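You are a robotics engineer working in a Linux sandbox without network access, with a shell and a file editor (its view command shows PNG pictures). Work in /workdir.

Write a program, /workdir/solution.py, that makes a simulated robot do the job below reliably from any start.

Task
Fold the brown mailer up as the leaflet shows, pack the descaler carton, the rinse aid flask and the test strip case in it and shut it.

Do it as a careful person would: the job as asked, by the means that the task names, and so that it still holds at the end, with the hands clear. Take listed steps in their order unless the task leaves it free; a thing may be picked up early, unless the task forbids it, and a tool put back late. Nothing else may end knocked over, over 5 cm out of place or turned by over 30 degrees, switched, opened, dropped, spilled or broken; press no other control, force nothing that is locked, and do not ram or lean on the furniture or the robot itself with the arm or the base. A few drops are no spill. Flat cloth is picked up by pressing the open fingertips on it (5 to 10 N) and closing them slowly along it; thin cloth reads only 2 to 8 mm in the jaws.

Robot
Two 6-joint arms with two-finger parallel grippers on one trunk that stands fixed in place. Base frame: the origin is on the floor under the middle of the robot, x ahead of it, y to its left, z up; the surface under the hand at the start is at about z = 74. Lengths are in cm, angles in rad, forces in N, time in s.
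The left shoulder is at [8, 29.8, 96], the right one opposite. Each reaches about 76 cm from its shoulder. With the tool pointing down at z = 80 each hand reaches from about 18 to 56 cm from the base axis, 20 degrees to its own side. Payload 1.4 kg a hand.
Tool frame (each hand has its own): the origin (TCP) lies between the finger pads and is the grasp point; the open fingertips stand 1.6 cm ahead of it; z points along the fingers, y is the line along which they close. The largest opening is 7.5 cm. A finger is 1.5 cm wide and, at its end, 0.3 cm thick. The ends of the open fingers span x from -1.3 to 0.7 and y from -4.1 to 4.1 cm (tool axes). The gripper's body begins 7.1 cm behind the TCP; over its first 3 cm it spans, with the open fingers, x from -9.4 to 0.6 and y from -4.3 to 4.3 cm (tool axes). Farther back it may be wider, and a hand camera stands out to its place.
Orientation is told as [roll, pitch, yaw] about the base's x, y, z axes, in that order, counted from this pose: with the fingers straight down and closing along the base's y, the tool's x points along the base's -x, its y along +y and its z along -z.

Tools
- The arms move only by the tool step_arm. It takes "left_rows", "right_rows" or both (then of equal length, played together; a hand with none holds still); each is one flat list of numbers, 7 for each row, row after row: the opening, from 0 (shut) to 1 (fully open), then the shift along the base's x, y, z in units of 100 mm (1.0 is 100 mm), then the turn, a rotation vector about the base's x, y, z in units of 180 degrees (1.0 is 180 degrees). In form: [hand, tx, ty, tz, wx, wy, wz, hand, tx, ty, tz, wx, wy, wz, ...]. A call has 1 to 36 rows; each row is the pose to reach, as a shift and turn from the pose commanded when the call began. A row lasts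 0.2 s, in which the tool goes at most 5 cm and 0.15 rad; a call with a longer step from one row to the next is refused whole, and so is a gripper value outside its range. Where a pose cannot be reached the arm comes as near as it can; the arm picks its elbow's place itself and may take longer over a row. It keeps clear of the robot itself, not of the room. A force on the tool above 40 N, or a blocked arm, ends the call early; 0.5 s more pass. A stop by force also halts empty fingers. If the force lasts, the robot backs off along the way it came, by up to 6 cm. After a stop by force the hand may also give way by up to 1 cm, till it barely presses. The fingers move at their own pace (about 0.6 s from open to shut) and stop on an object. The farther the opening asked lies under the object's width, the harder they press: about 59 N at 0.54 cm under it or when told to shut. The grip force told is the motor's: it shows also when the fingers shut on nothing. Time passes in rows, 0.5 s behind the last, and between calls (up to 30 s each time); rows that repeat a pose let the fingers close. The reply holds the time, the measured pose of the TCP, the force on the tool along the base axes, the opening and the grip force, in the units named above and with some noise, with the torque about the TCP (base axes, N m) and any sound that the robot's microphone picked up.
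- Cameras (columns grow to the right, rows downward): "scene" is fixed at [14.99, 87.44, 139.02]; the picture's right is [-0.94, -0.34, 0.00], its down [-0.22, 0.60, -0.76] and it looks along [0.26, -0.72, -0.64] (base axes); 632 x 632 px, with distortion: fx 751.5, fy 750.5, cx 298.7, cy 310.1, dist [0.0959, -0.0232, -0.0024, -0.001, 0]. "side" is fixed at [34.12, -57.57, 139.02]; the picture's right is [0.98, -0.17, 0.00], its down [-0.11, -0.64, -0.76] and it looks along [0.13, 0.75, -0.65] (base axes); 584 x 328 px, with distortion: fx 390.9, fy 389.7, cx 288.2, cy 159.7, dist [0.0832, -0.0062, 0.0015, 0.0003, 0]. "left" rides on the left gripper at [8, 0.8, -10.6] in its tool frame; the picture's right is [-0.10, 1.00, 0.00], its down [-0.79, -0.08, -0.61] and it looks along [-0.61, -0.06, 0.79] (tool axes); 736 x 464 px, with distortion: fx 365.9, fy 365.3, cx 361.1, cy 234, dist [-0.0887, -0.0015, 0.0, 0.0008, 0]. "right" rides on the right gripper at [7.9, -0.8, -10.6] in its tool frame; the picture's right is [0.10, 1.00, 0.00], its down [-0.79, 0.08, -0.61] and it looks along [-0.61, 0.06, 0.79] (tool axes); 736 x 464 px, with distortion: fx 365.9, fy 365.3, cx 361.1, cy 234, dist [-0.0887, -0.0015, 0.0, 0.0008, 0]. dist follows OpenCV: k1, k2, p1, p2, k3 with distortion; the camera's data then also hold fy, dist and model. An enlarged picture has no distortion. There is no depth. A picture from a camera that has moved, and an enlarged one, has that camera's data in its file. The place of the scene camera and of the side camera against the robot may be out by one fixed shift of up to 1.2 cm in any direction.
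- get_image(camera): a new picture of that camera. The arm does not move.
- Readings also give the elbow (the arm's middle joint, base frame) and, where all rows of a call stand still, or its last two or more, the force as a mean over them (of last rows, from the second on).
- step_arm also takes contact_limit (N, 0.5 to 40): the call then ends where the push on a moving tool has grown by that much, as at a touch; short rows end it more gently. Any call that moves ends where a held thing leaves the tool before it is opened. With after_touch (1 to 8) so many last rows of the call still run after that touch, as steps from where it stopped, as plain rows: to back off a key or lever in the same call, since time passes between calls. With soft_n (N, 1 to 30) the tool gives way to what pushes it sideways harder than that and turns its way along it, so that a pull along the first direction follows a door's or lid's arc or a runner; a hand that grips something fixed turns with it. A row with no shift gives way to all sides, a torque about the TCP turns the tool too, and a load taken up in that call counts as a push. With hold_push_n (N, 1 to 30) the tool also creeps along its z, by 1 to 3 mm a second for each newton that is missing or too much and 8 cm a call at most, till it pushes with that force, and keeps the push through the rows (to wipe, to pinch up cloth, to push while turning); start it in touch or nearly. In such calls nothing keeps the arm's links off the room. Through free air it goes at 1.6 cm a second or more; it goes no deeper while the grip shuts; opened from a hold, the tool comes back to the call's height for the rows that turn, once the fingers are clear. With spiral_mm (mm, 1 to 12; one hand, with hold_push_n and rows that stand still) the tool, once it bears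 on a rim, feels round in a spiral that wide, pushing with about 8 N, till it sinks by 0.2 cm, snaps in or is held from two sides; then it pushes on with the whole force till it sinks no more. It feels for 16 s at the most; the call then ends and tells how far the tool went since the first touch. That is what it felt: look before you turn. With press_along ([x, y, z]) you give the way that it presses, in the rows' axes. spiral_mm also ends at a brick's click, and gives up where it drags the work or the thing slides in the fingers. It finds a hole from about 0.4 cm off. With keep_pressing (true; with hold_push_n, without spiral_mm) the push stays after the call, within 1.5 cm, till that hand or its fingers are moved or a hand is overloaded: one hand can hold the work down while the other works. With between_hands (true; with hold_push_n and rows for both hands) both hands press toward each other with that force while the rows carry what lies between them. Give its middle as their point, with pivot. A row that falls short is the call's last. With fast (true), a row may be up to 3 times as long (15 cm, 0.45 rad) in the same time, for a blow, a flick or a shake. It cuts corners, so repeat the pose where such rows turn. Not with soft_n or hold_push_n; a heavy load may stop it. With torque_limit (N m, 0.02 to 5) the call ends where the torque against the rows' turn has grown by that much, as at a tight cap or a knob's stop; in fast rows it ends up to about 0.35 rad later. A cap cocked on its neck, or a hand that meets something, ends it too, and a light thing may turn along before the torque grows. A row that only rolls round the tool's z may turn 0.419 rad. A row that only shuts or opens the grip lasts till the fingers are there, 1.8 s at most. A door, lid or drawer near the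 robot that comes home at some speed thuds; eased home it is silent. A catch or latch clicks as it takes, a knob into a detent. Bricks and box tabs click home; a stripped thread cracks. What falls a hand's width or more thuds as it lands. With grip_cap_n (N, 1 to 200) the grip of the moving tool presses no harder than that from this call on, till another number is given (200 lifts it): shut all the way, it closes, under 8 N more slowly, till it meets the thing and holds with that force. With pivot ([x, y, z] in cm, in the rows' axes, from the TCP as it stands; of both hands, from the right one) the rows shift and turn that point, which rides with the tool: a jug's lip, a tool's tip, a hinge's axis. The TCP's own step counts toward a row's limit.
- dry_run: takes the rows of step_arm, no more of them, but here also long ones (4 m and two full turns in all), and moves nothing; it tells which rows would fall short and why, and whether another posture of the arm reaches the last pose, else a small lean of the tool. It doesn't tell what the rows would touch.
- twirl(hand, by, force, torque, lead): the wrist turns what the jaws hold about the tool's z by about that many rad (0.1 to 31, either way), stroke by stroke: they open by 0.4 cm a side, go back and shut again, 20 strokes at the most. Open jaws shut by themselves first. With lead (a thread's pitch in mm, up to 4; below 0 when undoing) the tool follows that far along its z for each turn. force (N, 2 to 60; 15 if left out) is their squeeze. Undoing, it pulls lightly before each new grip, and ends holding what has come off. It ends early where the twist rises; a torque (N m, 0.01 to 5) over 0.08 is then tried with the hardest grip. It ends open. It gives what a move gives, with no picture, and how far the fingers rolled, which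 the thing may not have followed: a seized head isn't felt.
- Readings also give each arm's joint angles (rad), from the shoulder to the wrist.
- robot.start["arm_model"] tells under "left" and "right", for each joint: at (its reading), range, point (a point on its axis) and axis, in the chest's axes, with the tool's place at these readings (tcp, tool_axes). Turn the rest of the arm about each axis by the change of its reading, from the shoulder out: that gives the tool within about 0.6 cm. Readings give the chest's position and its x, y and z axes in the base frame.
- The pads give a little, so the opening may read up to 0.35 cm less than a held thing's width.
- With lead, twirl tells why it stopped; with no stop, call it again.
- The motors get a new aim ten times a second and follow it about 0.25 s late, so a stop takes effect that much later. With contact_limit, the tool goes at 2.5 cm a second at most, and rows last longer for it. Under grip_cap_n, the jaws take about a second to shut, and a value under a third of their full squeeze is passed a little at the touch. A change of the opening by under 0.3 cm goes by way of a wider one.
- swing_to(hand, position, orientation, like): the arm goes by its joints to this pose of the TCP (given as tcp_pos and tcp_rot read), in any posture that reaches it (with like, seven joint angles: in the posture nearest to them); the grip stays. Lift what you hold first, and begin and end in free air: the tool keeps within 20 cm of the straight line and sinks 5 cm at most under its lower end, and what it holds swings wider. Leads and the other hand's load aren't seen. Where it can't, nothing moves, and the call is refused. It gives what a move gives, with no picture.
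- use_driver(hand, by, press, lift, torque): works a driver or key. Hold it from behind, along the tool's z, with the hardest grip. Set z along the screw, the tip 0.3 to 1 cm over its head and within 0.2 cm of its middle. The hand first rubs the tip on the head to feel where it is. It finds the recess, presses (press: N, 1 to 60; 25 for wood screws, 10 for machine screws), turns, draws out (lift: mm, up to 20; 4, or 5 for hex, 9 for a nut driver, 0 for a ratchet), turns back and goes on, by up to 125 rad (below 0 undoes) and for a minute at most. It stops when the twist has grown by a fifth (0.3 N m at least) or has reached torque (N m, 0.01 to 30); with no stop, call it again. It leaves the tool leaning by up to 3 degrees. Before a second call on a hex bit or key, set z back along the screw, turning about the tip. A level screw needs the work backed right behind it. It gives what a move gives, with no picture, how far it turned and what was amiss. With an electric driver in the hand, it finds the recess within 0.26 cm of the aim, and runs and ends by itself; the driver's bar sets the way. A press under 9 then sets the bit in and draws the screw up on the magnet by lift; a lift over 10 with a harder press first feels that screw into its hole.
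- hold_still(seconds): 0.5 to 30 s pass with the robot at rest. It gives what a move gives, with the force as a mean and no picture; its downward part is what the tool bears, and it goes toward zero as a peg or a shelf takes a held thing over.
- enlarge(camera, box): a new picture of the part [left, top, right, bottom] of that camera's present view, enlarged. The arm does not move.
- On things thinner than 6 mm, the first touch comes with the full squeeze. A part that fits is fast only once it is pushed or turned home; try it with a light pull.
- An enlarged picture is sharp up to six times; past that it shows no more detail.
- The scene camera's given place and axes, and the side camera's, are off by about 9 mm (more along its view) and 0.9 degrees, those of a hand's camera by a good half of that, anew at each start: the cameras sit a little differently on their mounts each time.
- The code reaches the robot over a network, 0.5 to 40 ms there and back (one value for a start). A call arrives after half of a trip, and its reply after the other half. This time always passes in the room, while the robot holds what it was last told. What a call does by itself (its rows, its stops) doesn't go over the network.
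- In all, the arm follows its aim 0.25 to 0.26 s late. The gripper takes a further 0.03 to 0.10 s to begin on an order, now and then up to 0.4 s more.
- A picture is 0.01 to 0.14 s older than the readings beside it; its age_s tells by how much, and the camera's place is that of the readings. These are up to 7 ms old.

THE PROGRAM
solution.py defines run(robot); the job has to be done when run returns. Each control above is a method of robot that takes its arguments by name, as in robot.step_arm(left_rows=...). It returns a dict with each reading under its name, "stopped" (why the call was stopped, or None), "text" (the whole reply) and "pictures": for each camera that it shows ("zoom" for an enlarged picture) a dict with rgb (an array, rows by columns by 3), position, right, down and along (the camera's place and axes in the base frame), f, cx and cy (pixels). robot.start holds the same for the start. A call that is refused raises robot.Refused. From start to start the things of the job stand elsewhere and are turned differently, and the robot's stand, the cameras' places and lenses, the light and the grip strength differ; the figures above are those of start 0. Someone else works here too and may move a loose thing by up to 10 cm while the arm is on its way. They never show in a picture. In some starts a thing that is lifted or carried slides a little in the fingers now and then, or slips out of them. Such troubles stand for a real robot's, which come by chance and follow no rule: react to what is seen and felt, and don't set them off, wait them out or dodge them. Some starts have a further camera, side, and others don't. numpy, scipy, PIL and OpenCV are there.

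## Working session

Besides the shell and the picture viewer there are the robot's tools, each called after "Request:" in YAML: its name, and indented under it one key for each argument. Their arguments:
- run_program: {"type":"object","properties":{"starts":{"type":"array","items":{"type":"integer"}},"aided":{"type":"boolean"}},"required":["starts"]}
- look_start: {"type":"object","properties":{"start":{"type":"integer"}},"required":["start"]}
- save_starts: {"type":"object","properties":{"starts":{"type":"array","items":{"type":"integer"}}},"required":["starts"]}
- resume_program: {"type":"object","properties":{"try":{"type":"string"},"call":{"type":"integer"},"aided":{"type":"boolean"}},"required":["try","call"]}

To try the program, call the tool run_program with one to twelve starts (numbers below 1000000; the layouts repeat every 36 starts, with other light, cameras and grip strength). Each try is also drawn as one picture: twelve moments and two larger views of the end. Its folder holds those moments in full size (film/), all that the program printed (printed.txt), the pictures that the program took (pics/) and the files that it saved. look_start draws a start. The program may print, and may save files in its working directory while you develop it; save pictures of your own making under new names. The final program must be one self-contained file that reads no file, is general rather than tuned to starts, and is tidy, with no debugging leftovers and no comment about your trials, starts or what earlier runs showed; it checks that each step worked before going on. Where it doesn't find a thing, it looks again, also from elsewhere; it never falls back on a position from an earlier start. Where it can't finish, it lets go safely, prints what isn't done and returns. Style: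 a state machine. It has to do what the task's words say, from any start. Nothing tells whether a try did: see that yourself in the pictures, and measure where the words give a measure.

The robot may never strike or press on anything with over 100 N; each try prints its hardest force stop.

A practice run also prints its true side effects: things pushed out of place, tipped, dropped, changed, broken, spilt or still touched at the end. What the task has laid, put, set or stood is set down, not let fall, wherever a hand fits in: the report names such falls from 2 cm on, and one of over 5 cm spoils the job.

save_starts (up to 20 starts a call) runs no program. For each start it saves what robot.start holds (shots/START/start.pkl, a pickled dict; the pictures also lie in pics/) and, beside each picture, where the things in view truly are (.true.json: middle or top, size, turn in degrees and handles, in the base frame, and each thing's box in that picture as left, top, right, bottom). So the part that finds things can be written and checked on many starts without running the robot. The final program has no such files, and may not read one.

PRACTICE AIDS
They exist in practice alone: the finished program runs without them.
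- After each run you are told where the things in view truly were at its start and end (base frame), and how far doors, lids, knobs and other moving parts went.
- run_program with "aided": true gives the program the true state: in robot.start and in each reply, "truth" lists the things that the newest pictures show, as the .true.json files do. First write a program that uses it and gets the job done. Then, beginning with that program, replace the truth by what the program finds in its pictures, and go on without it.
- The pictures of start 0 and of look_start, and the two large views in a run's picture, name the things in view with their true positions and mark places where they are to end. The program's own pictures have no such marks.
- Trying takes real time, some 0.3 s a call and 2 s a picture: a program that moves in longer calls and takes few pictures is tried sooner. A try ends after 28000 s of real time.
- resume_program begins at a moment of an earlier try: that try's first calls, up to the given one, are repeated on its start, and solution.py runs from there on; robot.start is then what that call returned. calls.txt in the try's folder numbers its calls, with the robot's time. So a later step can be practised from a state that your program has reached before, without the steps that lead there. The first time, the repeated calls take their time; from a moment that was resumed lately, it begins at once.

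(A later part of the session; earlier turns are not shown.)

```bash
cd /workdir; cat src/a_geo.py src/f_moves.py
```

```text
"""Folds the flat mailer, packs the three items and shuts the lid.

The program is a state machine (class Job).  Each state looks at the mailer with
a hand camera, does one fold, looks again and names the state that comes next.

Lengths are in cm, forces in N, torques in N m.  Joint angles are in rad, all
other angles in degrees.  The mailer's own frame has its origin on the table under
the middle of the base panel, x toward the right wall and y toward the lid.
"""
import re
from collections import Counter, namedtuple
from itertools import product, takewhile

import cv2
import numpy as np
from scipy.optimize import least_squares
from scipy.spatial.distance import cdist
from scipy.spatial.transform import Rotation

# ------------------------------------------------------------------ geometry

DEG = np.pi / 180
TABLE = 74.0
X, Y, Z = np.eye(3)
DOWN = np.diag([-1.0, 1.0, -1.0])


class Setback(Exception):
    """A step did not go as planned; the state machine looks again and carries on."""


def vec(*values):
    return np.array(values, float)


def norm(v):
    return float(np.linalg.norm(v))


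def sin(angle):
    return np.sin(angle * DEG)


def cos(angle):
    return np.cos(angle * DEG)


def wrap(angle):
    return (angle + 180) % 360 - 180


def cross(a, b):
    return vec(a[1] * b[2] - a[2] * b[1], a[2] * b[0] - a[0] * b[2], a[0] * b[1] - a[1] * b[0])


def turn(axis, angle=1.0):
    """The matrix of a turn by angle * |axis| degrees about the axis."""
    return cv2.Rodrigues(np.asarray(axis, float) * (angle * DEG))[0]


def turn_of(matrix):
    """A matrix's turn as a vector in degrees."""
    return Rotation.from_matrix(matrix).as_rotvec() / DEG


def way(outward, angle):
    """The direction that rises by the angle from a level one."""
    return outward * cos(angle) + Z * sin(angle)


def aim(fingers, tail):
    """Tool axes with z along `fingers` and the gripper's long side (-x) toward `tail`."""
    z = fingers / norm(fingers)
    x = z * (tail @ z) - tail
    x = x / norm(x)
    return np.array([x, cross(z, x), z]).T


class Pose:
    """A hand's place, its axes, its opening, and the force and torque it is to exert."""

    def __init__(self, place, axes, width=0.0, force=(0, 0, 0), torque=(0, 0, 0)):
        self.place = np.asarray(place, float)
        self.axes = axes
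        self.width = width
        self.force = np.asarray(force, float)
        self.torque = np.asarray(torque, float)

    def opened(self, width):
        return Pose(self.place, self.axes, width, self.force, self.torque)

    def loaded(self, force=(0, 0, 0), at=None, torque=(0, 0, 0)):
        lever = np.zeros(3) if at is None else (at - self.place) / 100
        return Pose(self.place, self.axes, self.width, force, cross(lever, force) + torque)

    def shifted(self, by):
        return Pose(self.place + by, self.axes, self.width)

    def raised(self, by):
        return self.shifted(by * Z)

    def drawn(self, by):
        return self.shifted(-by * self.axes[:, 2])

    def turned(self, matrix, about=0.0, shift=0.0):
        place = about + matrix @ (self.place - about) + shift
        return Pose(place, matrix @ self.axes, self.width, matrix @ self.force, matrix @ self.torque)

    def toward(self, other, part):
        def mix(a, b):
            return a + (b - a) * part
        axes = turn(turn_of(other.axes @ self.axes.T), part) @ self.axes
        return Pose(mix(self.place, other.place), axes, mix(self.width, other.width),
                    mix(self.force, other.force), mix(self.torque, other.torque))


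def tips_at(point, fingers, tail, width=0.0, force=(0, 0, 0), jaw=None, lean=0.0):
    """The pose that puts the fingertips at a point.

    With `jaw`, the tip of the finger on that side goes there.  `lean` lifts the
    gripper's long side, so that the tips rest on their other corner.
    """
    axes = aim(fingers, tail) @ turn(Y, -lean)
    side = 0.0 if jaw is None else np.sign(axes[:, 1] @ jaw) * width / 2
    tip = vec(0.6 * min(1.0, max(-1.0, lean / 8)), side, 1.6)
    return Pose(point - axes @ tip, axes, width).loaded(force, at=point)


class Frame:
    """A place on the table and a turn about the vertical."""

    def __init__(self, x, y, yaw):
        self.origin = vec(x, y, TABLE)
        self.yaw = wrap(yaw)
        self.axes = turn(Z, yaw)

    def points(self, local):
        return self.origin + np.asarray(local, float) @ self.axes.T

    def local(self, points):
        return (points - self.origin) @ self.axes

    def pose(self, local):
        return local.turned(self.axes, shift=self.origin)

    def poses(self, path):
        return [self.pose(local) for local in path]

    def local_pose(self, pose):
        return pose.turned(self.axes.T, self.origin, -self.origin)

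    def toward(self, other, part):
        x, y, _ = self.origin + (other.origin - self.origin) * part
        return Frame(x, y, self.yaw + wrap(other.yaw - self.yaw) * part)

    def near(self, other, distance, angle):
        return norm(other.origin - self.origin) < distance and abs(wrap(other.yaw - self.yaw)) < angle


# -------------------------------------------------------------------- mailer

HANDS = ('left', 'right')
OTHER = {'left': 'right', 'right': 'left'}
SIGN = {'left': -1, 'right': 1}
CARD = 0.3
WALL = 6.91
HALF_DEPTH = 5.39
LID_DEPTH = 10.46


def flipped(outline, sx=1, sy=1):
    points = [(sx * x, sy * y) for x, y in outline]
    return points if sx * sy > 0 else points[::-1]


def symmetric(outline):
    return outline + flipped(outline, -1)


def blank_panels():
    """Each panel's parent, a point on its crease, the crease's axis and its flat outline."""
    ear = [(9.49, 5.68), (14.2, 5.68), (14.62, 6.08), (14.62, 10.5), (12.1, 11.95), (9.49, 12.18)]
    wing = [(8.72, 12.57), (9.9, 12.7), (11.0, 13.1), (12.9, 14.6), (14.7, 16.85), (14.72, 19.9), (8.72, 22.05)]
    outer = [(9.82, -5.5), (16.73, -5.5), (16.73, 5.5), (9.82, 5.5)]
    top = [(16.73, -5.13), (17.41, -5.13), (17.41, 5.13), (16.73, 5.13)]
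    inner = [(17.41, -5.13), (24.3, -4.82), (24.3, 4.82), (17.41, 5.13)]
    panels = {
        'base': (None, 0 * X, X, symmetric([(9.82, -5.39), (9.82, 5.39)])),
        'front': ('base', -5.39 * Y, -X, symmetric([(9.49, -12.3), (9.49, -5.39)])),
        'back': ('base', 5.39 * Y, X, symmetric([(9.49, 5.39), (9.49, 12.3)])),
        'lid': ('back', 12.3 * Y, X, symmetric([(8.72, 12.3), (8.72, 22.76)])),
        'tuck': ('lid', 22.76 * Y, X, symmetric([(8.35, 22.76), (8.35, 26.6), (7.6, 28.3), (5.9, 29.0)])),
    }
    for side, k in SIGN.items():
        panels[side + ' front ear'] = ('front', k * 9.49 * X, -k * Y, flipped(ear, k, -1))
        panels[side + ' back ear'] = ('back', k * 9.49 * X, -k * Y, flipped(ear, k))
        panels[side + ' wing'] = ('lid', k * 8.72 * X, -k * Y, flipped(wing, k))
        panels[side + ' outer'] = ('base', k * 9.82 * X, -k * Y, flipped(outer, k))
        panels[side + ' top'] = (side + ' outer', k * 16.73 * X, -k * Y, flipped(top, k))
        panels[side + ' inner'] = (side + ' top', k * 17.41 * X, -k * Y, flipped(inner, k))
    return panels


PANELS = blank_panels()
NAMES = list(PANELS)
INDEX = {name: i for i, name in enumerate(NAMES)}
PARENT = [INDEX.get(panel[0], -1) for panel in PANELS.values()]
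OUTLINES = [np.array(panel[3]) for panel in PANELS.values()]


def panel_borders():
    """For each panel, rows (a, b, c) such that a x + b y + c is the distance outside a border."""
    borders = np.tile(vec(0, 0, -99), (len(NAMES), 8, 1))
    for i, outline in enumerate(OUTLINES):
        along = np.roll(outline, -1, axis=0) - outline
        outward = along[:, ::-1] * (1, -1) / np.linalg.norm(along, axis=1)[:, None]
        borders[i, :len(outline)] = np.c_[outward, -(outward * outline).sum(1)]
    return borders


def panel_lineage():
    """Entry [i, j] is true where panel i turns with the crease of panel j."""
    lineage = np.eye(len(NAMES), dtype=bool)
    for i in range(1, len(NAMES)):
        lineage[i] |= lineage[PARENT[i]]
    return lineage


BORDERS = panel_borders()
LINEAGE = panel_lineage()


class Mailer:
    """The mailer's place and the angle of each crease, with its panels in the base frame."""

    def __init__(self, frame, angles=None):
        self.frame = frame
        self.angles = np.zeros(len(NAMES)) if angles is None else np.array(angles, float)
        self.axes = np.empty((len(NAMES), 3, 3))
        self.origins = np.empty((len(NAMES), 3))
        self.axes[0], self.origins[0] = frame.axes, frame.origin + CARD / 2 * Z
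        for i in range(1, len(NAMES)):
            _, pivot, axis, _ = PANELS[NAMES[i]]
            fold = turn(axis, self.angles[i])
            self.axes[i] = self.axes[PARENT[i]] @ fold
            self.origins[i] = self.origins[PARENT[i]] + self.axes[PARENT[i]] @ (pivot - fold @ pivot)

    def __getitem__(self, name):
        return self.angles[INDEX[name]]

    def folded(self, changes):
        angles = self.angles.copy()
        for name, angle in changes.items():
            angles[INDEX[name]] = angle
        return Mailer(self.frame, angles)

    def moved(self, frame):
        return Mailer(frame, self.angles)

    def corners(self, i):
        return self.origins[i] + OUTLINES[i] @ self.axes[i, :, :2].T

    def outline(self, names=NAMES):
        return [self.corners(INDEX[name]) for name in names]

    def in_panels(self, points):
        """The points in each panel's own axes: panels by points by 3."""
        return (points[None] - self.origins[:, None]) @ self.axes

    def distances(self, points):
        """The distance of each point from each panel."""
        local = self.in_panels(points)
        return np.hypot(np.maximum(outside_borders(local), 0), local[..., 2]) - CARD / 2

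    def room(self, body, skip=()):
        """The clearance of balls (x, y, z, radius) from the panels that stand up from the table."""
        standing = [i for i, name in enumerate(NAMES) if name not in skip and self.corners(i)[:, 2].max() > TABLE + 2]
        return (self.distances(body[:, :3])[standing] - body[:, 3]).min(initial=9.0) if standing else 9.0

    def hides(self, eye, points):
        """Whether a panel lies between the eye and each point."""
        start, end = self.in_panels(eye[None]), self.in_panels(points)
        through = (start[..., 2] * end[..., 2] < 0) & (np.abs(end[..., 2]) > CARD * 0.6)
        part = start[..., 2] / np.where(through, start[..., 2] - end[..., 2], 1.0)
        return (through & (outside_borders(start + (end - start) * part[..., None]) < 0.1)).any(0)


def outside_borders(local):
    return (local[..., :2] @ BORDERS[..., :2].transpose(0, 2, 1) + BORDERS[:, None, :, 2]).max(-1)


# --------------------------------------------------------------------- moves
# A move is a dict of named paths in the mailer's frame.  It begins with 'over', a
# pose in free air from which the hand looks once more, and ends with 'leave'.
# k is +1 for the right side and -1 for the left.

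# For each flap that is lifted from the table: a point on its crease, the way to its
# free edge, its length and the crease's stiffness in N m per rad.
FLAPS = {
    'front': (vec(0, -HALF_DEPTH, 0), -Y, WALL, 0.38),
    'right wing': (vec(8.72, 18.3, 0), X, 6.0, 0.19),
    'left wing': (vec(-8.72, 18.3, 0), -X, 6.0, 0.19),
    'right inner': (vec(17.41, 0, 0), X, 6.89, 0.2),
    'left inner': (vec(-17.41, 0, 0), -X, 6.89, 0.2),
}
SIDE_LEAN = 22
PROPPED = 87
LOWEST_SLOPE = 27
TUCKED_IN = 156
CRANK_HOLD = (-5.5, -2.4)


def key_poses(move):
    return [path[i] for path in move.values() for i in sorted({0, len(path) // 2, len(path) - 1})]


def crease_moment(stiffness, angle):
    return stiffness * (0.47 * angle + 5) * DEG


def gazing(place, target):
    """The pose at a place from which the hand's camera has a clear view of a target."""
    axes = DOWN
    for _ in range(3):
        sight = target - (place + axes @ vec(8, 0, -10.6))
        axes = aim(sight, Z) @ turn(Y, 21)
    return Pose(place, axes, FULL_WIDTH)


def holding(spot, tail, lean, width=FULL_WIDTH, push=25, brace=0 * X):
    """Fingertips pin a flat panel to the table; `brace` slants the push."""
    def at(up, force=0):
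        return tips_at(vec(*spot, CARD + up), -Z, tail, width, force * (brace - Z), lean=lean)

    return {'over': [at(9)], 'down': [at(0.8)], 'press': [at(0, 3), at(0, 3), at(0, push)], 'leave': [at(0), at(1.5), at(10)]}


def prying(flap, along, tail, lean, top):
    """One fingertip pins a flap near its crease and the other scrapes up to its edge; then the hand tips it up."""
    hinge, outward, length, _ = FLAPS[flap]
    inset = max(length + 0.7 - FULL_WIDTH, -0.5)
    wide = length + 0.7 - inset
    pin = hinge + along * cross(Z, outward) + inset * outward + CARD * Z

    def at(angle, width, up=0.0, push=0, on_edge=0.0):
        force = push * (0.22 * sin(lean) * tail - Z)
        pose = tips_at(pin + up * Z, -way(outward, angle + 90), tail, width, force, -outward, lean)
        pose.torque += cross(0.07 * outward, -on_edge * Z)
        return pose

    def pinched(angle, on_edge):
        span = length - inset * cos(angle)
        return at(angle, span, 0, 21, on_edge).opened(span - 1)

    return {'over': [at(-2, wide, 6)],
            'down': [at(-2, wide, 0.9)],
            'press': [at(-2, wide, 0, 3), at(-2.3, wide, 0, 21, 2)],
            'close': [pinched(-2.3, 2)],
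            'lift': [pinched(angle, -angle / 20) for angle in np.linspace(0, top, 5)[1:]],
            'leave': [at(top, FULL_WIDTH, 0, 21), at(top, FULL_WIDTH, 0.3, 2), at(top - 4, FULL_WIDTH, 2),
                      at(top / 2, FULL_WIDTH, 6)]}


def wedging(flap, along, tail, lean, tilt, rest, top):
    """A finger goes under a flap's raised edge, lifts it and pushes it over to the angle `top`."""
    hinge, outward, length, stiffness = FLAPS[flap]
    shut = tilt > 22
    hinge = hinge + along * cross(Z, outward) + 0.3 * shut * outward
    radius, full, slope = length - 1.2, 0.0 if shut else FULL_WIDTH, 90 - tilt

    def on_face(angle, radius, width, force=(0, 0, 0)):
        point = hinge + radius * way(outward, angle) + CARD / 2 * (Z + way(outward, angle - 90) * min(1, angle / 60))
        return tips_at(point, -way(outward, slope), tail, width, force, outward, lean)

    def at(angle):
        push = crease_moment(stiffness, angle) * 100 / (length if angle < slope else radius)
        inward = np.interp(angle, (30, 70, 100, 140), (5.5, 3, 2.5, 1))
        force = (push * way(outward, angle + 90) - inward * way(outward, angle)) * (angle > rest - 3)
        width = np.interp(angle, (20, 80), (full, 0.4 * full))
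        if angle >= slope:
            return on_face(angle, radius, width, force)
        bite = np.interp(angle, (35, 70), (length * sin(10) - 0.3, 1.2))
        point = hinge + CARD / 2 * Z + length * way(outward, angle) - bite * way(outward, slope - 12 * shut)
        return tips_at(point, -way(outward, slope), tail, width, force, outward, lean)

    start = 10 if rest < 22 else rest
    beside = on_face(0, length + 1, full).raised(0.25 if tilt > 4 else 0.45) if rest < 22 else at(start).shifted(1.5 * outward)
    return {'over': [beside.raised(6)],
            'down': [beside],
            'meet': [at(start).loaded(), at(start)],
            'fold': [at(angle) for angle in np.linspace(start, top, int((top - start) / 11) + 2)[1:]],
            'back': [at(angle) for angle in np.linspace(top, 98, 4)[1:]] + [at(88).loaded()],
            'leave': [at(88).drawn(6.5).opened(4.5)]}


def gripping(point, fingers, tail, lean, width=4.0):
    """The jaws come down on either side of a standing panel and shut on it."""
    grip = tips_at(point, fingers, tail, lean=lean)
    return {'over': [grip.drawn(6.5).opened(width)], 'down': [grip.opened(width)], 'shut': [grip],
            'leave': [grip, grip.opened(3), grip.opened(3), grip.drawn(6.5).opened(3)]}


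def flap_gripping(mailer, flap, along, angle, end, lean):
    """The jaws near the edge of a standing flap, as if it stood at this angle; the tail points to one end of its crease."""
    hinge, outward, length, _ = FLAPS[flap]
    local, i, across = mailer.moved(Frame(0, 0, 0)), INDEX[flap], cross(Z, outward)
    point = local.origins[i] + local.axes[i] @ (hinge + along * across + (length - 2.4) * outward) - TABLE * Z
    axes = local.folded({flap: angle}).axes[i]
    return gripping(point, -axes @ outward, axes @ across * end, lean)


def cranking(lean):
    """The hand carries the level lid up and forward by its right wing, which folds the back wall."""
    stem = way(X, 95)
    move = gripping(vec(8.72, 16.3, CARD / 2) + 2.0 * stem, -stem, Y, lean, 4.5)
    lid_crease = vec(0, HALF_DEPTH + WALL, CARD / 2)

    def at(wall, lid, down, effort):
        top = vec(0, HALF_DEPTH, CARD / 2) + WALL * way(Y, wall)
        pose = move['shut'][0].turned(turn(X, lid), lid_crease, top - lid_crease)
        force = 9.0 * effort * way(Y, wall + 90) - down * way(Y, wall)
        about_holder = (CRANK_HOLD[0] - 8.72) / 100 * force[1]
        return pose.loaded(force, at=top + 8.72 * X, torque=vec(-0.29 * effort, 0, about_holder))

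    last = at(86, 4, 0, 0)
    move.update(
        fold=[at(*stage) for stage in ((15, 0, 0, 0.3), (30, 0, 0, 0.48), (50, 0, 0, 0.7), (70, 0, 2, 0.9), (90, 0, 4, 1),
                                       (110, 3, 5, 1.05), (125, 6, 5, 1.1), (136, 9, 4, 1.12), (145, 11, 3, 1.17))],
        back=[at(*stage) for stage in ((132, 10, 3, 0.75), (118, 8, 2, 0.5), (104, 6, 1, 0.3), (88, 4, 0, 0.1))],
        leave=[last.opened(3.75), last.opened(3.75), last.drawn(7).opened(3.75)])
    return move


def ear_pose(k, j, wall, ear, width=0.0, radius=3.4, height=4.6, facing=None):
    """The jaws astride an ear from above; j is +1 for the back wall and -1 for the front."""
    up, inward = way(j * Y, wall), way(j * Y, wall + 90)

    def along(angle):
        return k * X * cos(angle) + inward * sin(angle)

    point = vec(k * 9.49, j * HALF_DEPTH, CARD / 2) + radius * along(ear) + height * up
    return tips_at(point, -up, -j * along(ear if facing is None else facing), width, lean=SIDE_LEAN * (j > 0))


def ear_twisting(k, j, wall, rest):
    """The hand grips an ear from above and turns it well past square."""
    top = 149 if j > 0 else 155
    start = max(rest, 0 if j > 0 else 22)

    def at(ear, effort):
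        return ear_pose(k, j, 89, ear).loaded(torque=j * k * -effort * crease_moment(0.128, ear) * way(j * Y, 89))

    first = ear_pose(k, j, wall, rest, 3.4, 3.2, facing=start).shifted(0.2 * (j < 0) * (rest < 22) * -Y)
    free = ear_pose(k, j, 89, 92, 1.9)
    return {'over': [first.raised(7)],
            'down': [first],
            'shut': [ear_pose(k, j, wall, start + 8, 2.25), ear_pose(k, j, wall, start + 8)],
            'fold': [at(ear, 1) for ear in np.linspace(start + 20, top, 12)],
            'back': [at(ear, (ear - 90) / 70) for ear in np.linspace(top, 92, 6)[1:]],
            'leave': [free, free, free.raised(7)]}


def propping(k, wall, ear):
    """The hand holds a back ear so that the back wall stands upright."""
    def at(wall, ear, width):
        return ear_pose(k, 1, wall, ear, width, height=4.4)

    free = at(PROPPED, 90, 2.25)
    return {'over': [at(wall, ear, 3).raised(7)], 'down': [at(wall, ear, 3)], 'shut': [at(wall, ear, 0)],
            'press': [at(PROPPED, 90, 0), at(PROPPED, 90, 0).loaded(-14 * Z)],
            'leave': [at(PROPPED, 90, 0), free, free, free.raised(8)]}


def wall_gripping(k, y, height, lean, push):
    """The hand grips a finished side wall and presses it to the table."""
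    move = gripping(vec(k * 9.48, y, height), -Z, Y, lean, 3.0)
    grip = move['shut'][0]
    move['press'] = [grip.loaded(-push * Z, at=vec(k * 9.48, y, height))]
    return move


def fork(k, x, z, tilt, width, inward=0, down=0):
    """The tip of the outer finger at (x, z), with the hand tilted outward, bearing on the side wall's top."""
    pose = tips_at(vec(k * x, -0.4, z), -way(k * X, 90 - tilt), Y, width, jaw=k * X, lean=SIDE_LEAN)
    return pose.loaded(vec(-k * inward, 0, -down), at=vec(k * 9.4, -0.4, 7))


def side_rolling(k, outer, bend):
    """The fingers lift a side wall by its edge, push it upright, sweep its inner half in over the ears and press its top down.

    `outer` is the angle of the outer wall and `bend` that between it and the inner wall.
    """
    outward = k * X

    def edge(outer, bend):
        return (vec(k * 10.12, -0.4, CARD / 2) + WALL * way(outward, outer) + 0.68 * way(outward, outer + bend / 2)
                + 6.89 * way(outward, outer + bend) + CARD / 2 * way(outward, outer + bend - 90))

    def lifting(outer, more, preload):
        force = 1.0 * way(outward, outer + bend + more + 90) - preload * way(outward, outer + (bend + more) / 2)
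        bite = np.interp(bend, (12, 40), (0.9, 1.8)) * way(outward, max(70, outer + bend + more))
        return tips_at(edge(outer, bend + more) - bite, -way(outward, 58), Y, 0, force, lean=SIDE_LEAN)

    def leading(x, z, inward=0, down=0):
        return fork(k, x + 3 * cos(45), z - 3 * sin(45), 45, 3, inward, down)

    if outer > 16:
        start = meet = leading(max(18, k * edge(outer, bend)[0] + 1.5), 6.5)
        lift = []
    else:
        meet = lifting(0, 0, 2.5)
        start = meet.shifted(1.4 * outward - 0.1 * Z)
        lift = [lifting(*stage) for stage in ((4, 12, 2), (12, 19, 1), (22, 22, 0.7), (33, 23, 0.5), (46, 22, 0.5))]
    return {'over': [start.raised(6)],
            'down': [start],
            'meet': [meet],
            'sweep': lift + [leading(*stage) for stage in (
                (18, 7), (15, 7.3, 1.5), (12, 8.7, 2), (9.3, 8.8, 3, 0.5), (8.5, 8.4, 5, 4), (7.9, 7.9, 4, 6))],
            'press': [fork(k, 10, z, 45, 3, 2, down) for z, down in ((5, 8), (4.2, 10), (3.5, 14), (3.4, 17))],
            'upright': [fork(k, 10, 3.6, 24, 3.2, 1, 2), fork(k, 10.6, 2.8, -8, 3.2)],
            'leave': [fork(k, 11, 2.4, 0, 2.8), fork(k, 11, 9.5, 0, 2.8)]}


def side_locking(k, push):
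    """The jaws shut on a rolled side wall and slide down it till its tabs snap into the slots."""
    def at(x, z, down=0, width=0.0):
        return fork(k, x, z, -8, 1.6, 0, down).opened(width)

    return {'shut': [at(10.6, 2.8, 4)], 'loosen': [at(10.6, 2.6, 7)], 'slide': [at(10.7, 1.7, push)],
            'open': [at(10.7, 1.7, 0, width) for width in np.linspace(0.6, 2.3, 9)]}


def side_seating(k):
    """Shut fingertips press a side wall's top home."""
    def at(z, push=0):
        return tips_at(vec(k * 9.3, -0.4, z), -Z, Y, 0, -push * Z, lean=SIDE_LEAN)

    return {'over': [at(10)], 'down': [at(8.2)], 'press': [at(7.5, 3), at(7.3, 17)], 'leave': [at(7.3), at(12)]}


def item_grip(name, end, lean, skew=0, along=0):
    """In an item's own frame, the jaws across it; the gripper's long side points to the given end."""
    size = ITEMS[name][0]
    grip = tips_at(vec(-end * (along + lean / 25), 0, size[2] - 1.25), -Z, turn(Z, skew) @ X * end, lean=max(lean, 0))
    grip = grip.turned(turn(grip.axes[:, 1], -min(lean, 0)), grip.place + 1.3 * grip.axes[:, 2])
    wide = grip.opened(FULL_WIDTH)
    return {'over': [wide.raised(7)], 'near': [wide.raised(2.2)], 'down': [wide], 'shut': [grip]}


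def dragging(name, toward, slope, distance):
    """In an item's own frame, two fingertips reach behind it and pull it in the given direction."""
    behind = np.abs(toward) @ ITEMS[name][0] / 2 + 1.9
    hook = tips_at(-behind * toward + 0.6 * Z, -way(toward, slope), Z, 3.0)
    pulled = hook.shifted(distance * toward)
    return {'over': [hook.shifted(2 * toward + 6 * Z)], 'near': [hook.raised(3)], 'down': [hook],
            'pull': [hook.toward(pulled, 0.5), pulled], 'leave': [pulled.shifted(-toward + Z), pulled.raised(7)]}


def lid_point(wall, lid, tuck=0, radius=0, out=0):
    """A point on the tuck flap, or with a radius below 0 on the lid; `lid` is 0 where it lies open and 180 where it is shut."""
    hinge = vec(0, HALF_DEPTH, CARD / 2) + WALL * way(Y, wall)
    return hinge + LID_DEPTH * way(Y, lid) + radius * way(Y, lid + tuck) + out * way(Y, lid + tuck - 90)


def tuck_creasing(wall, rest, tail, lean):
    """The jaws take the tuck flap by its free edge and bend it square."""
    def at(lid, tuck, width=0.0, effort=0.0):
        pose = tips_at(lid_point(wall, lid, tuck, 3.7), -way(Y, max(LOWEST_SLOPE, lid + tuck)), tail, width, lean=lean)
        return pose.loaded(-0.6 * effort * way(Y, lid + 90), at=lid_point(wall, lid), torque=0.2 * effort * X)

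    first, last = at(rest, 0, 5), at(rest + 17, 52, 3)
    return {'over': [first.shifted(4.5 * way(Y, rest)).raised(4)],
            'down': [first.shifted(4.5 * way(Y, rest)), first],
            'shut': [at(rest + 3, 10, 2.5), at(rest + 5, 17)],
            'fold': [at(rest + more, tuck, 0, effort) for more, tuck, effort in ((12, 40, 0.7), (20, 65, 0.9), (30, 88, 1))],
            'back': [at(rest + 24, 70, 0, 0.5), last.opened(0)],
            'leave': [last, last, last.drawn(6)]}


def corner_pinching(wall, rest, tuck_rest, tail, lean):
    """One fingertip bends the tuck flap in till it meets the wings, and the other closes on the lid behind it."""
    def at(lid, tuck, spare, effort, out=CARD / 2):
        slope = max(LOWEST_SLOPE, lid + tuck / 2 - 90)
        point, back, outside = lid_point(wall, lid, tuck, 4.6, out), way(Y, slope - 90), way(Y, lid - 90)
        span = (lid_point(wall, lid, out=CARD / 2) - point) @ outside / max(0.05, back @ outside)
        pose = tips_at(point, -way(Y, slope), tail, min(FULL_WIDTH, span + spare), jaw=-back, lean=lean)
        return pose.loaded(effort * lid_push(wall, lid, point), at=point)

    top = max(68, rest + 25)
    first = at(rest, tuck_rest, 1, 0, 1.0)
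    bend = [at(rest + (top - rest) * part, tuck_rest + (112 - tuck_rest) * more, 0.4, more)
            for part, more in ((0.3, 0.2), (0.58, 0.48), (0.82, 0.76), (1, 1))]
    pinch = at(top, 115, 0, 1)
    return {'over': [first.drawn(5)], 'down': [first], 'fold': bend, 'shut': [pinch.opened(pinch.width - 2)],
            'swing': lid_swinging(wall, pinch, top, TUCKED_IN), 'leave': lid_heeling(wall, 6, 0, pinch.width, tail, lean)['press']}


def lid_push(wall, lid, point):
    """A force at a point that bends the lid's crease and holds the box down."""
    lever = point - lid_point(wall, 0, radius=-LID_DEPTH)
    lever[0] = 0
    return (20 * cross(X, lever) / norm(lever) - np.interp(lid, (100, 156), (3.5, 0.5)) * lever) / norm(lever)


def lid_swinging(wall, pinch, start, end):
    """The path on which a hand that pinches the lid's corner turns it from one angle to another."""
    hinge = lid_point(wall, 0, radius=-LID_DEPTH)
    path = []
    for lid in np.linspace(start, end, int(abs(end - start) / 12) + 2)[1:]:
        pose = pinch.turned(turn(X, lid - start), hinge)
        tips = pose.place + 1.6 * pose.axes[:, 2]
        path.append(pose.loaded(lid_push(wall, lid, tips), at=tips))
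    return path


def lid_heeling(wall, radius, x, width, tail, lean):
    """The finger on the lid keeps pressing, the one on the tuck flap lifts off, and the lid goes home."""
    def at(lid, slope, width, push, out=CARD / 2):
        point = lid_point(wall, lid, 0, radius - LID_DEPTH, out) + x * X
        return tips_at(point, -way(Y, slope), tail, width, -push * Z, Y, lean)

    return {'lift': [at(TUCKED_IN, 118, width + 0.4, 5), at(TUCKED_IN + 2, 104, width + 1, 6), at(TUCKED_IN + 6, 92, FULL_WIDTH, 7)],
            'press': [at(171, 90, FULL_WIDTH, 10), at(180, 90, FULL_WIDTH, 14), at(181, 90, FULL_WIDTH, 20)],
            'leave': [at(180, 90, FULL_WIDTH, 0, out) for out in (0.3, 2, 8)]}
```

```bash
cd /workdir; cat src/e_arm.py src/h_crew.py
```

```text
# ---------------------------------------------------------------------- arms

FRICTION = vec(0.25, 1.3, 0.9, 0.9, 0.6, 0.6) * DEG
NEAR_ENOUGH = vec(0.06, 0.08, 0.08, 0.15, 0.15, 0.4) * DEG
LARGEST_BIAS = vec(2, 2, 2, 5, 5, 3) * DEG
FULL_GRIP = 200


def rows_between(start, end, step, swing):
    """The number of rows in which no row moves more than `step`, turns more than `swing` or adds over 4 N."""
    needs = (norm(end.place - start.place) / step, norm(turn_of(end.axes @ start.axes.T)) / swing,
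             norm(end.force - start.force) / 4)
    return max(1, int(np.ceil(max(needs) - 1e-6)))


def subdivided(starts, paths, step, swing):
    """The hands' paths, cut into rows that are played together."""
    rows, last = {hand: [] for hand in paths}, dict(starts)
    for poses in zip(*paths.values()):
        count = max(rows_between(last[hand], pose, step, swing) for hand, pose in zip(paths, poses))
        for hand, pose in zip(paths, poses):
            rows[hand] += [last[hand].toward(pose, (i + 1) / count) for i in range(count)]
            last[hand] = pose
    return rows


class Arm:
    """Turns the poses that a hand is to take into orders that allow for its soft, rubbing joints."""

    def __init__(self, hand):
        self.hand = hand
        self.goal = self.told = None
        self.cap = self.told_cap = FULL_GRIP
        self.lag = np.array([-FRICTION, FRICTION])
        self.heading, self.bias = np.zeros(6), np.zeros(6)

    def order(self, offsets):
        q = joints_for(self.hand, self.goal)
        q = q + joint_torques(self.hand, q, self.goal) / STIFFNESS + self.bias - offsets
        q += self.lag.mean(0) + (self.lag[1] - self.lag[0]) / 2 * self.heading
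        return pose_at(self.hand, np.clip(q, LOWER + 0.003, UPPER - 0.003), self.goal.width)

    def advance(self, pose, offsets):
        moved = joints_for(self.hand, pose) - joints_for(self.hand, self.goal)
        self.heading = np.clip(self.heading + np.clip(moved / (0.15 * DEG), -1, 1), -1, 1)
        self.goal = pose
        return self.order(offsets)

    def learn(self, before, after):
        """Notes how far each joint trails its order; `before` and `after` are readings around a free move."""
        trail = joints_for(self.hand, self.told) - after
        for j in np.flatnonzero((np.abs(self.heading) > 0.99) & (np.abs(trail) < 2.5 * DEG)):
            side, sign = int(self.heading[j] > 0), self.heading[j]
            if (after[j] - before[j]) * sign > 0.1 * DEG or (trail[j] - self.lag[side, j]) * sign > 0:
                self.lag[side, j] += 0.6 * (trail[j] - self.lag[side, j])


class Arms:
    """Both arms and the cameras, in true coordinates."""

    def __init__(self, robot):
        self.robot = robot
        self.reading = robot.start
        self.calibration = Calibration()
        self.arm = {hand: Arm(hand) for hand in HANDS}
        self.clicks, self.slipped = 0, False

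    def read_joints(self, hand):
        return np.delete(self.reading[hand + '_joint angles'], 2)

    def joints(self, hand):
        return self.read_joints(hand) + self.calibration.offsets[hand]

    def width(self, hand):
        return self.reading[hand + '_gripper_width']

    def pose(self, hand):
        return pose_at(hand, self.joints(hand), self.width(hand))

    def goal(self, hand):
        return self.arm[hand].goal

    def error(self, hand):
        return self.goal(hand).place - self.pose(hand).place

    def call(self, control, **arguments):
        try:
            self.reading = getattr(self.robot, control)(**arguments)
        except self.robot.Refused as refusal:
            raise Setback(f'a call was refused: {refusal}') from refusal
        self.clicks += self.reading['text'].count('click')

    def wait(self, seconds):
        self.call('hold_still', seconds=seconds)

    def restart(self, hand, width):
        """Orders the arm to the pose that it reads, so that its order is known again, and makes that its goal."""
        arm, place, turned = self.arm[hand], self.reading[hand + '_tcp_pos'], self.reading[hand + '_tcp_rot']
        arm.told = Pose(place, Rotation.from_euler('xyz', turned).as_matrix() @ DOWN, min(width, FULL_WIDTH))
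        self.relax(hand)
        self.call('swing_to', hand=hand, position=list(place), orientation=list(turned),
                  like=list(self.reading[hand + '_joint angles']))

    def relax(self, hand):
        """Makes the pose that the hand is in its goal, without load."""
        arm = self.arm[hand]
        arm.goal = pose_at(hand, np.clip(self.joints(hand), LOWER + 0.01, UPPER - 0.01), arm.told.width)
        arm.heading, arm.bias = np.zeros(6), np.zeros(6)

    def play(self, paths, step=2.5, swing=6.0, hold=0, free=False):
        """Moves the hands along their paths; `hold` repeats the last row and `free` says that nothing is touched."""
        rows = subdivided({hand: self.goal(hand) for hand in paths}, paths, step, swing)
        if any(joint_room(joints_for(hand, pose)) < -0.03 for hand in rows for pose in rows[hand]):
            raise Setback('a pose is out of reach')
        before = {hand: self.read_joints(hand) for hand in rows}
        for hand, poses in rows.items():
            rows[hand] = [self.arm[hand].advance(pose, self.calibration.offsets[hand]) for pose in poses]
            rows[hand] += rows[hand][-1:] * hold
        self.send(rows)
        for hand in rows if free else ():
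            self.arm[hand].learn(before[hand], self.read_joints(hand))

    def send(self, rows):
        """Sends orders, and takes them up again where a call ends only because something left the fingers."""
        while any(rows.values()):
            rows = subdivided({hand: self.arm[hand].told for hand in rows}, rows, 4.8, 8.3)
            arguments = {'grip_cap_n': arm.cap for arm in map(self.arm.get, rows) if arm.cap != arm.told_cap}
            for hand, poses in rows.items():
                told = self.arm[hand].told
                arguments[hand + '_rows'] = [float(value) for pose in poses[:36] for value in (
                    min(1.0, max(0.0, pose.width / FULL_WIDTH)), *((pose.place - told.place) / 10),
                    *(turn_of(pose.axes @ told.axes.T) / 180))]
            self.call('step_arm', **arguments)
            for hand, poses in rows.items():
                self.arm[hand].told, self.arm[hand].told_cap = poses[:36][-1], self.arm[hand].cap
            done = self.after_stop(rows) if self.reading['stopped'] or 'out of reach' in self.reading['text'] else 36
            rows = {hand: poses[done:] for hand, poses in rows.items()}

    def after_stop(self, rows):
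        """A stop voids both arms' orders.  Returns the number of rows that need not be sent again."""
        stopped, slip = self.reading['stopped'], re.search(r'stopped in row (\d+).*left the tool', self.reading['text'])
        if not slip:
            for hand in HANDS if stopped else rows:
                self.restart(hand, self.arm[hand].told.width if hand not in rows else self.width(hand))
            raise Setback('an arm was stopped' if stopped else 'an arm fell short')
        done, self.slipped = int(slip.group(1)) - 1, True
        for hand, arm in self.arm.items():
            kept = arm.told, arm.goal, arm.heading, arm.bias
            self.restart(hand, rows[hand][done].width if hand in rows else arm.told.width)
            order, arm.goal, arm.heading, arm.bias = kept
            if hand not in rows and norm(arm.goal.force) > 0:
                self.send({hand: [order]})
        return done

    def settle(self, hand, tolerance=0.15):
        """Brings a free hand to its goal against the joints' friction."""
        arm = self.arm[hand]
        for _ in range(4):
            if norm(self.error(hand)) < tolerance:
                break
            before = self.read_joints(hand)
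            off = joints_for(hand, arm.goal) - self.joints(hand)
            arm.heading = np.where(np.abs(off) > NEAR_ENOUGH, np.sign(off), arm.heading / 2)
            self.send({hand: [arm.order(self.calibration.offsets[hand])] * 2})
            arm.learn(before, self.read_joints(hand))

    def trim(self, hand, gain):
        """Allows in later orders for a part of what a loaded hand is off its goal."""
        arm = self.arm[hand]
        off = joints_for(hand, arm.goal) - self.joints(hand)
        arm.bias = np.clip(arm.bias + gain * off, -LARGEST_BIAS, LARGEST_BIAS)

    def view(self, camera):
        """A camera's picture with its true pose and the robot masked."""
        view = View(self.robot.get_image(camera=camera)['pictures'][camera])
        if camera in HANDS:
            view.hand, view.joints = camera, self.read_joints(camera)
            view.place, view.axes = self.calibration.camera(camera, view.joints)
        view.mask_robot(camera, {hand: self.pose(hand) for hand in HANDS}, {hand: self.joints(hand) for hand in HANDS}, 4)
        return view



# ---------------------------------------------------------- moving and looking

LOOKOUTS = ((30, 24, 100), (28, 34, 99), (25, 44, 98), (22, 52, 100))


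def locate(views, guess, shapes, reach):
    """The fit of the mailer to the views.

    `shapes` are the crease angles that it may have by now; `reach` is how far it may have slid.
    """
    def fitted(mailer, slide, loose):
        creases = np.where(np.abs(mailer.angles) > 1, 2.5, 0.3)
        creases[[INDEX[name] for name in loose]] = 10
        return Fit(views, mailer, vec(1, 1, 3) * slide, creases, [0.05, 0.05, 0.05, 0.12, 0.12, 0.12])

    loose = sorted({name for shape in shapes for name in shape})
    fit = fitted(guess, reach, loose)
    fit.align([0, 1, 2], vec(0.4, 0.4, 1.5) * reach, 3)
    fit.refine()
    if shapes:
        placed = fit.mailer()
        chosen = max((placed.folded(shape) for shape in shapes), key=lambda mailer: fitted(mailer, 1, ()).full_score(0 * fit.change))
        fit = fitted(chosen, 1, loose)
        fit.refine((8, 6, 4, 3, 3))
    return fit


class Crew(Arms):
    """Takes the hands round the mailer and keeps track of it."""

    def __init__(self, robot):
        super().__init__(robot)
        self.mailer = None
        self.shapes = []
        self.releases = {}
        self.laden = None

    def body(self, hand):
        return balls(hand, self.pose(hand), self.joints(hand))

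    def clearances(self, hand, pose, other):
        q = joints_for(hand, pose)
        if joint_room(q) < -0.02:
            return np.full(6, -99.0)
        body = balls(hand, pose, q)
        load = [(*(pose.place + pose.axes @ vec(x, 0, 1)), 3) for x in (-2.5, 2.5) if hand == self.laden]
        return vec(self.mailer.room(np.vstack([body, *load])), gap(body, other) - 2.8, platform_room(body) - 0.3,
                   table_room(body) - 2, pose.place[2] - TABLE - 4.5, 60 - (body[:, 0] + body[:, 3]).max())

    def route(self, hand, goal):
        """A path through free air to the goal, or None."""
        start, other = self.goal(hand), self.body(OTHER[hand])
        if joint_room(joints_for(hand, goal)) < 0:
            return None
        needed = np.minimum(1.5, np.minimum(*(self.clearances(hand, pose, other) for pose in (start, goal))) - 0.3)
        needed[1] = max(needed[1], 0)
        home = Pose(vec(32, -26 * SIGN[hand], 99), DOWN, goal.width)
        for via, height in product(([], [home]), (0, 84, 88, 93, 98, 104)):
            first, last = (pose.raised(max(0, height - pose.place[2])) for pose in (start, goal))
            stops = [stop for stop in (start, first, *via, last, goal) if joint_room(joints_for(hand, stop)) > -0.02]
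            path = [pose for a, b in zip(stops, stops[1:]) if norm(a.place - b.place) > 0.01 for pose in joint_path(hand, a, b)]
            if all((self.clearances(hand, pose, other) >= needed).all() for pose in path):
                return path or [goal]
        return None

    def reach(self, hand, goal):
        path = self.route(hand, goal)
        if path is None and OTHER[hand] not in self.releases:
            self.park(OTHER[hand], LOOKOUTS[2:])
            path = self.route(hand, goal)
        if path is None:
            raise Setback(f'the {hand} hand finds no way')
        self.play({hand: path}, step=4.4, swing=7.7, hold=1, free=True)

    def park(self, hand, places=LOOKOUTS, avoid=None):
        """Takes a hand to a place from which it sees the mailer, clear of some balls."""
        middle = self.mailer.frame.points((0, 5, 0))
        for (x, y, z), part in product(places, (0, 0.25, 0.5, 1)):
            ahead = vec(x + 22, -y * SIGN[hand], TABLE)
            pose = gazing(vec(x, -y * SIGN[hand], z), middle + (ahead - middle) * part)
            if ease(hand, [pose])[0] > 0 and (avoid is None or gap(balls(hand, pose), avoid) > 6):
                if norm(self.goal(hand).place - pose.place) < 1 and norm(turn_of(self.goal(hand).axes @ pose.axes.T)) < 15:
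                    return
                path = self.route(hand, pose)
                if path:
                    self.play({hand: path}, step=4.4, swing=7.7, hold=1, free=True)
                    return

    def park_both(self):
        for hand in sorted(HANDS, key=lambda hand: self.goal(hand).place[2], reverse=True):
            self.park(hand)

    def look(self, cameras, reach=1.0):
        """Brings the mailer's pose and creases up to date."""
        views = [self.view(camera) for camera in cameras]
        for each in (reach, 3 * reach, 9 * reach):
            fit = locate(views, self.mailer, self.shapes, each)
            if fit.share > 0.55:
                self.mailer, self.shapes = fit.mailer(), []
                return
        raise Setback('the mailer is not seen clearly')

    def expect(self, changes, *others):
        """Notes the crease angles that a step should leave, and those that it may leave if it fails."""
        self.mailer = self.mailer.folded(changes)
        self.shapes = [changes, *others] * bool(others)

    def do(self, hand, path, **manner):
        self.play({hand: self.mailer.frame.poses(path)}, **manner)

    def go_over(self, hand, move, frame):
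        if OTHER[hand] not in self.releases:
            swept = np.vstack([balls(hand, pose) for pose in frame.poses(key_poses(move)) if joints_for(hand, pose) is not None])
            if gap(self.body(OTHER[hand]), swept) < 6:
                self.park(OTHER[hand], avoid=swept)
        self.reach(hand, frame.pose(move['over'][0]))

    def begin(self, hand, move):
        """Takes the hand over the place of a move, looks once more and goes down."""
        planned = self.mailer.frame
        self.go_over(hand, move, planned)
        self.look([hand])
        if not self.mailer.frame.near(planned, 2.5, 7):
            raise Setback('the mailer lies elsewhere now')
        self.releases[hand] = self.mailer.frame.poses(move['over'][::-1])
        self.do(hand, move['over'] + move['down'], hold=1, free=True)
        self.settle(hand)

    def hold(self, hand, move):
        """Sets a hand to hold the mailer till it is told to let go."""
        self.begin(hand, move)
        self.releases[hand] = self.mailer.frame.poses(move['leave'])
        if 'shut' in move:
            self.shut_on(hand, move['shut'])
        self.do(hand, move['press'], step=0.4 if 'shut' not in move else 1)

    def shut_on(self, hand, path):
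        self.do(hand, path, hold=3)
        if self.width(hand) < 0.08:
            raise Setback(f'the {hand} hand has missed the card')

    def let_go(self, hand, path=None):
        """Takes the hand off the mailer, along this path or the one that was kept for it."""
        kept = self.releases.pop(hand)
        self.arm[hand].cap, self.arm[hand].bias = FULL_GRIP, np.zeros(6)
        self.play({hand: self.mailer.frame.poses(path) if path else kept}, step=1.5)
```

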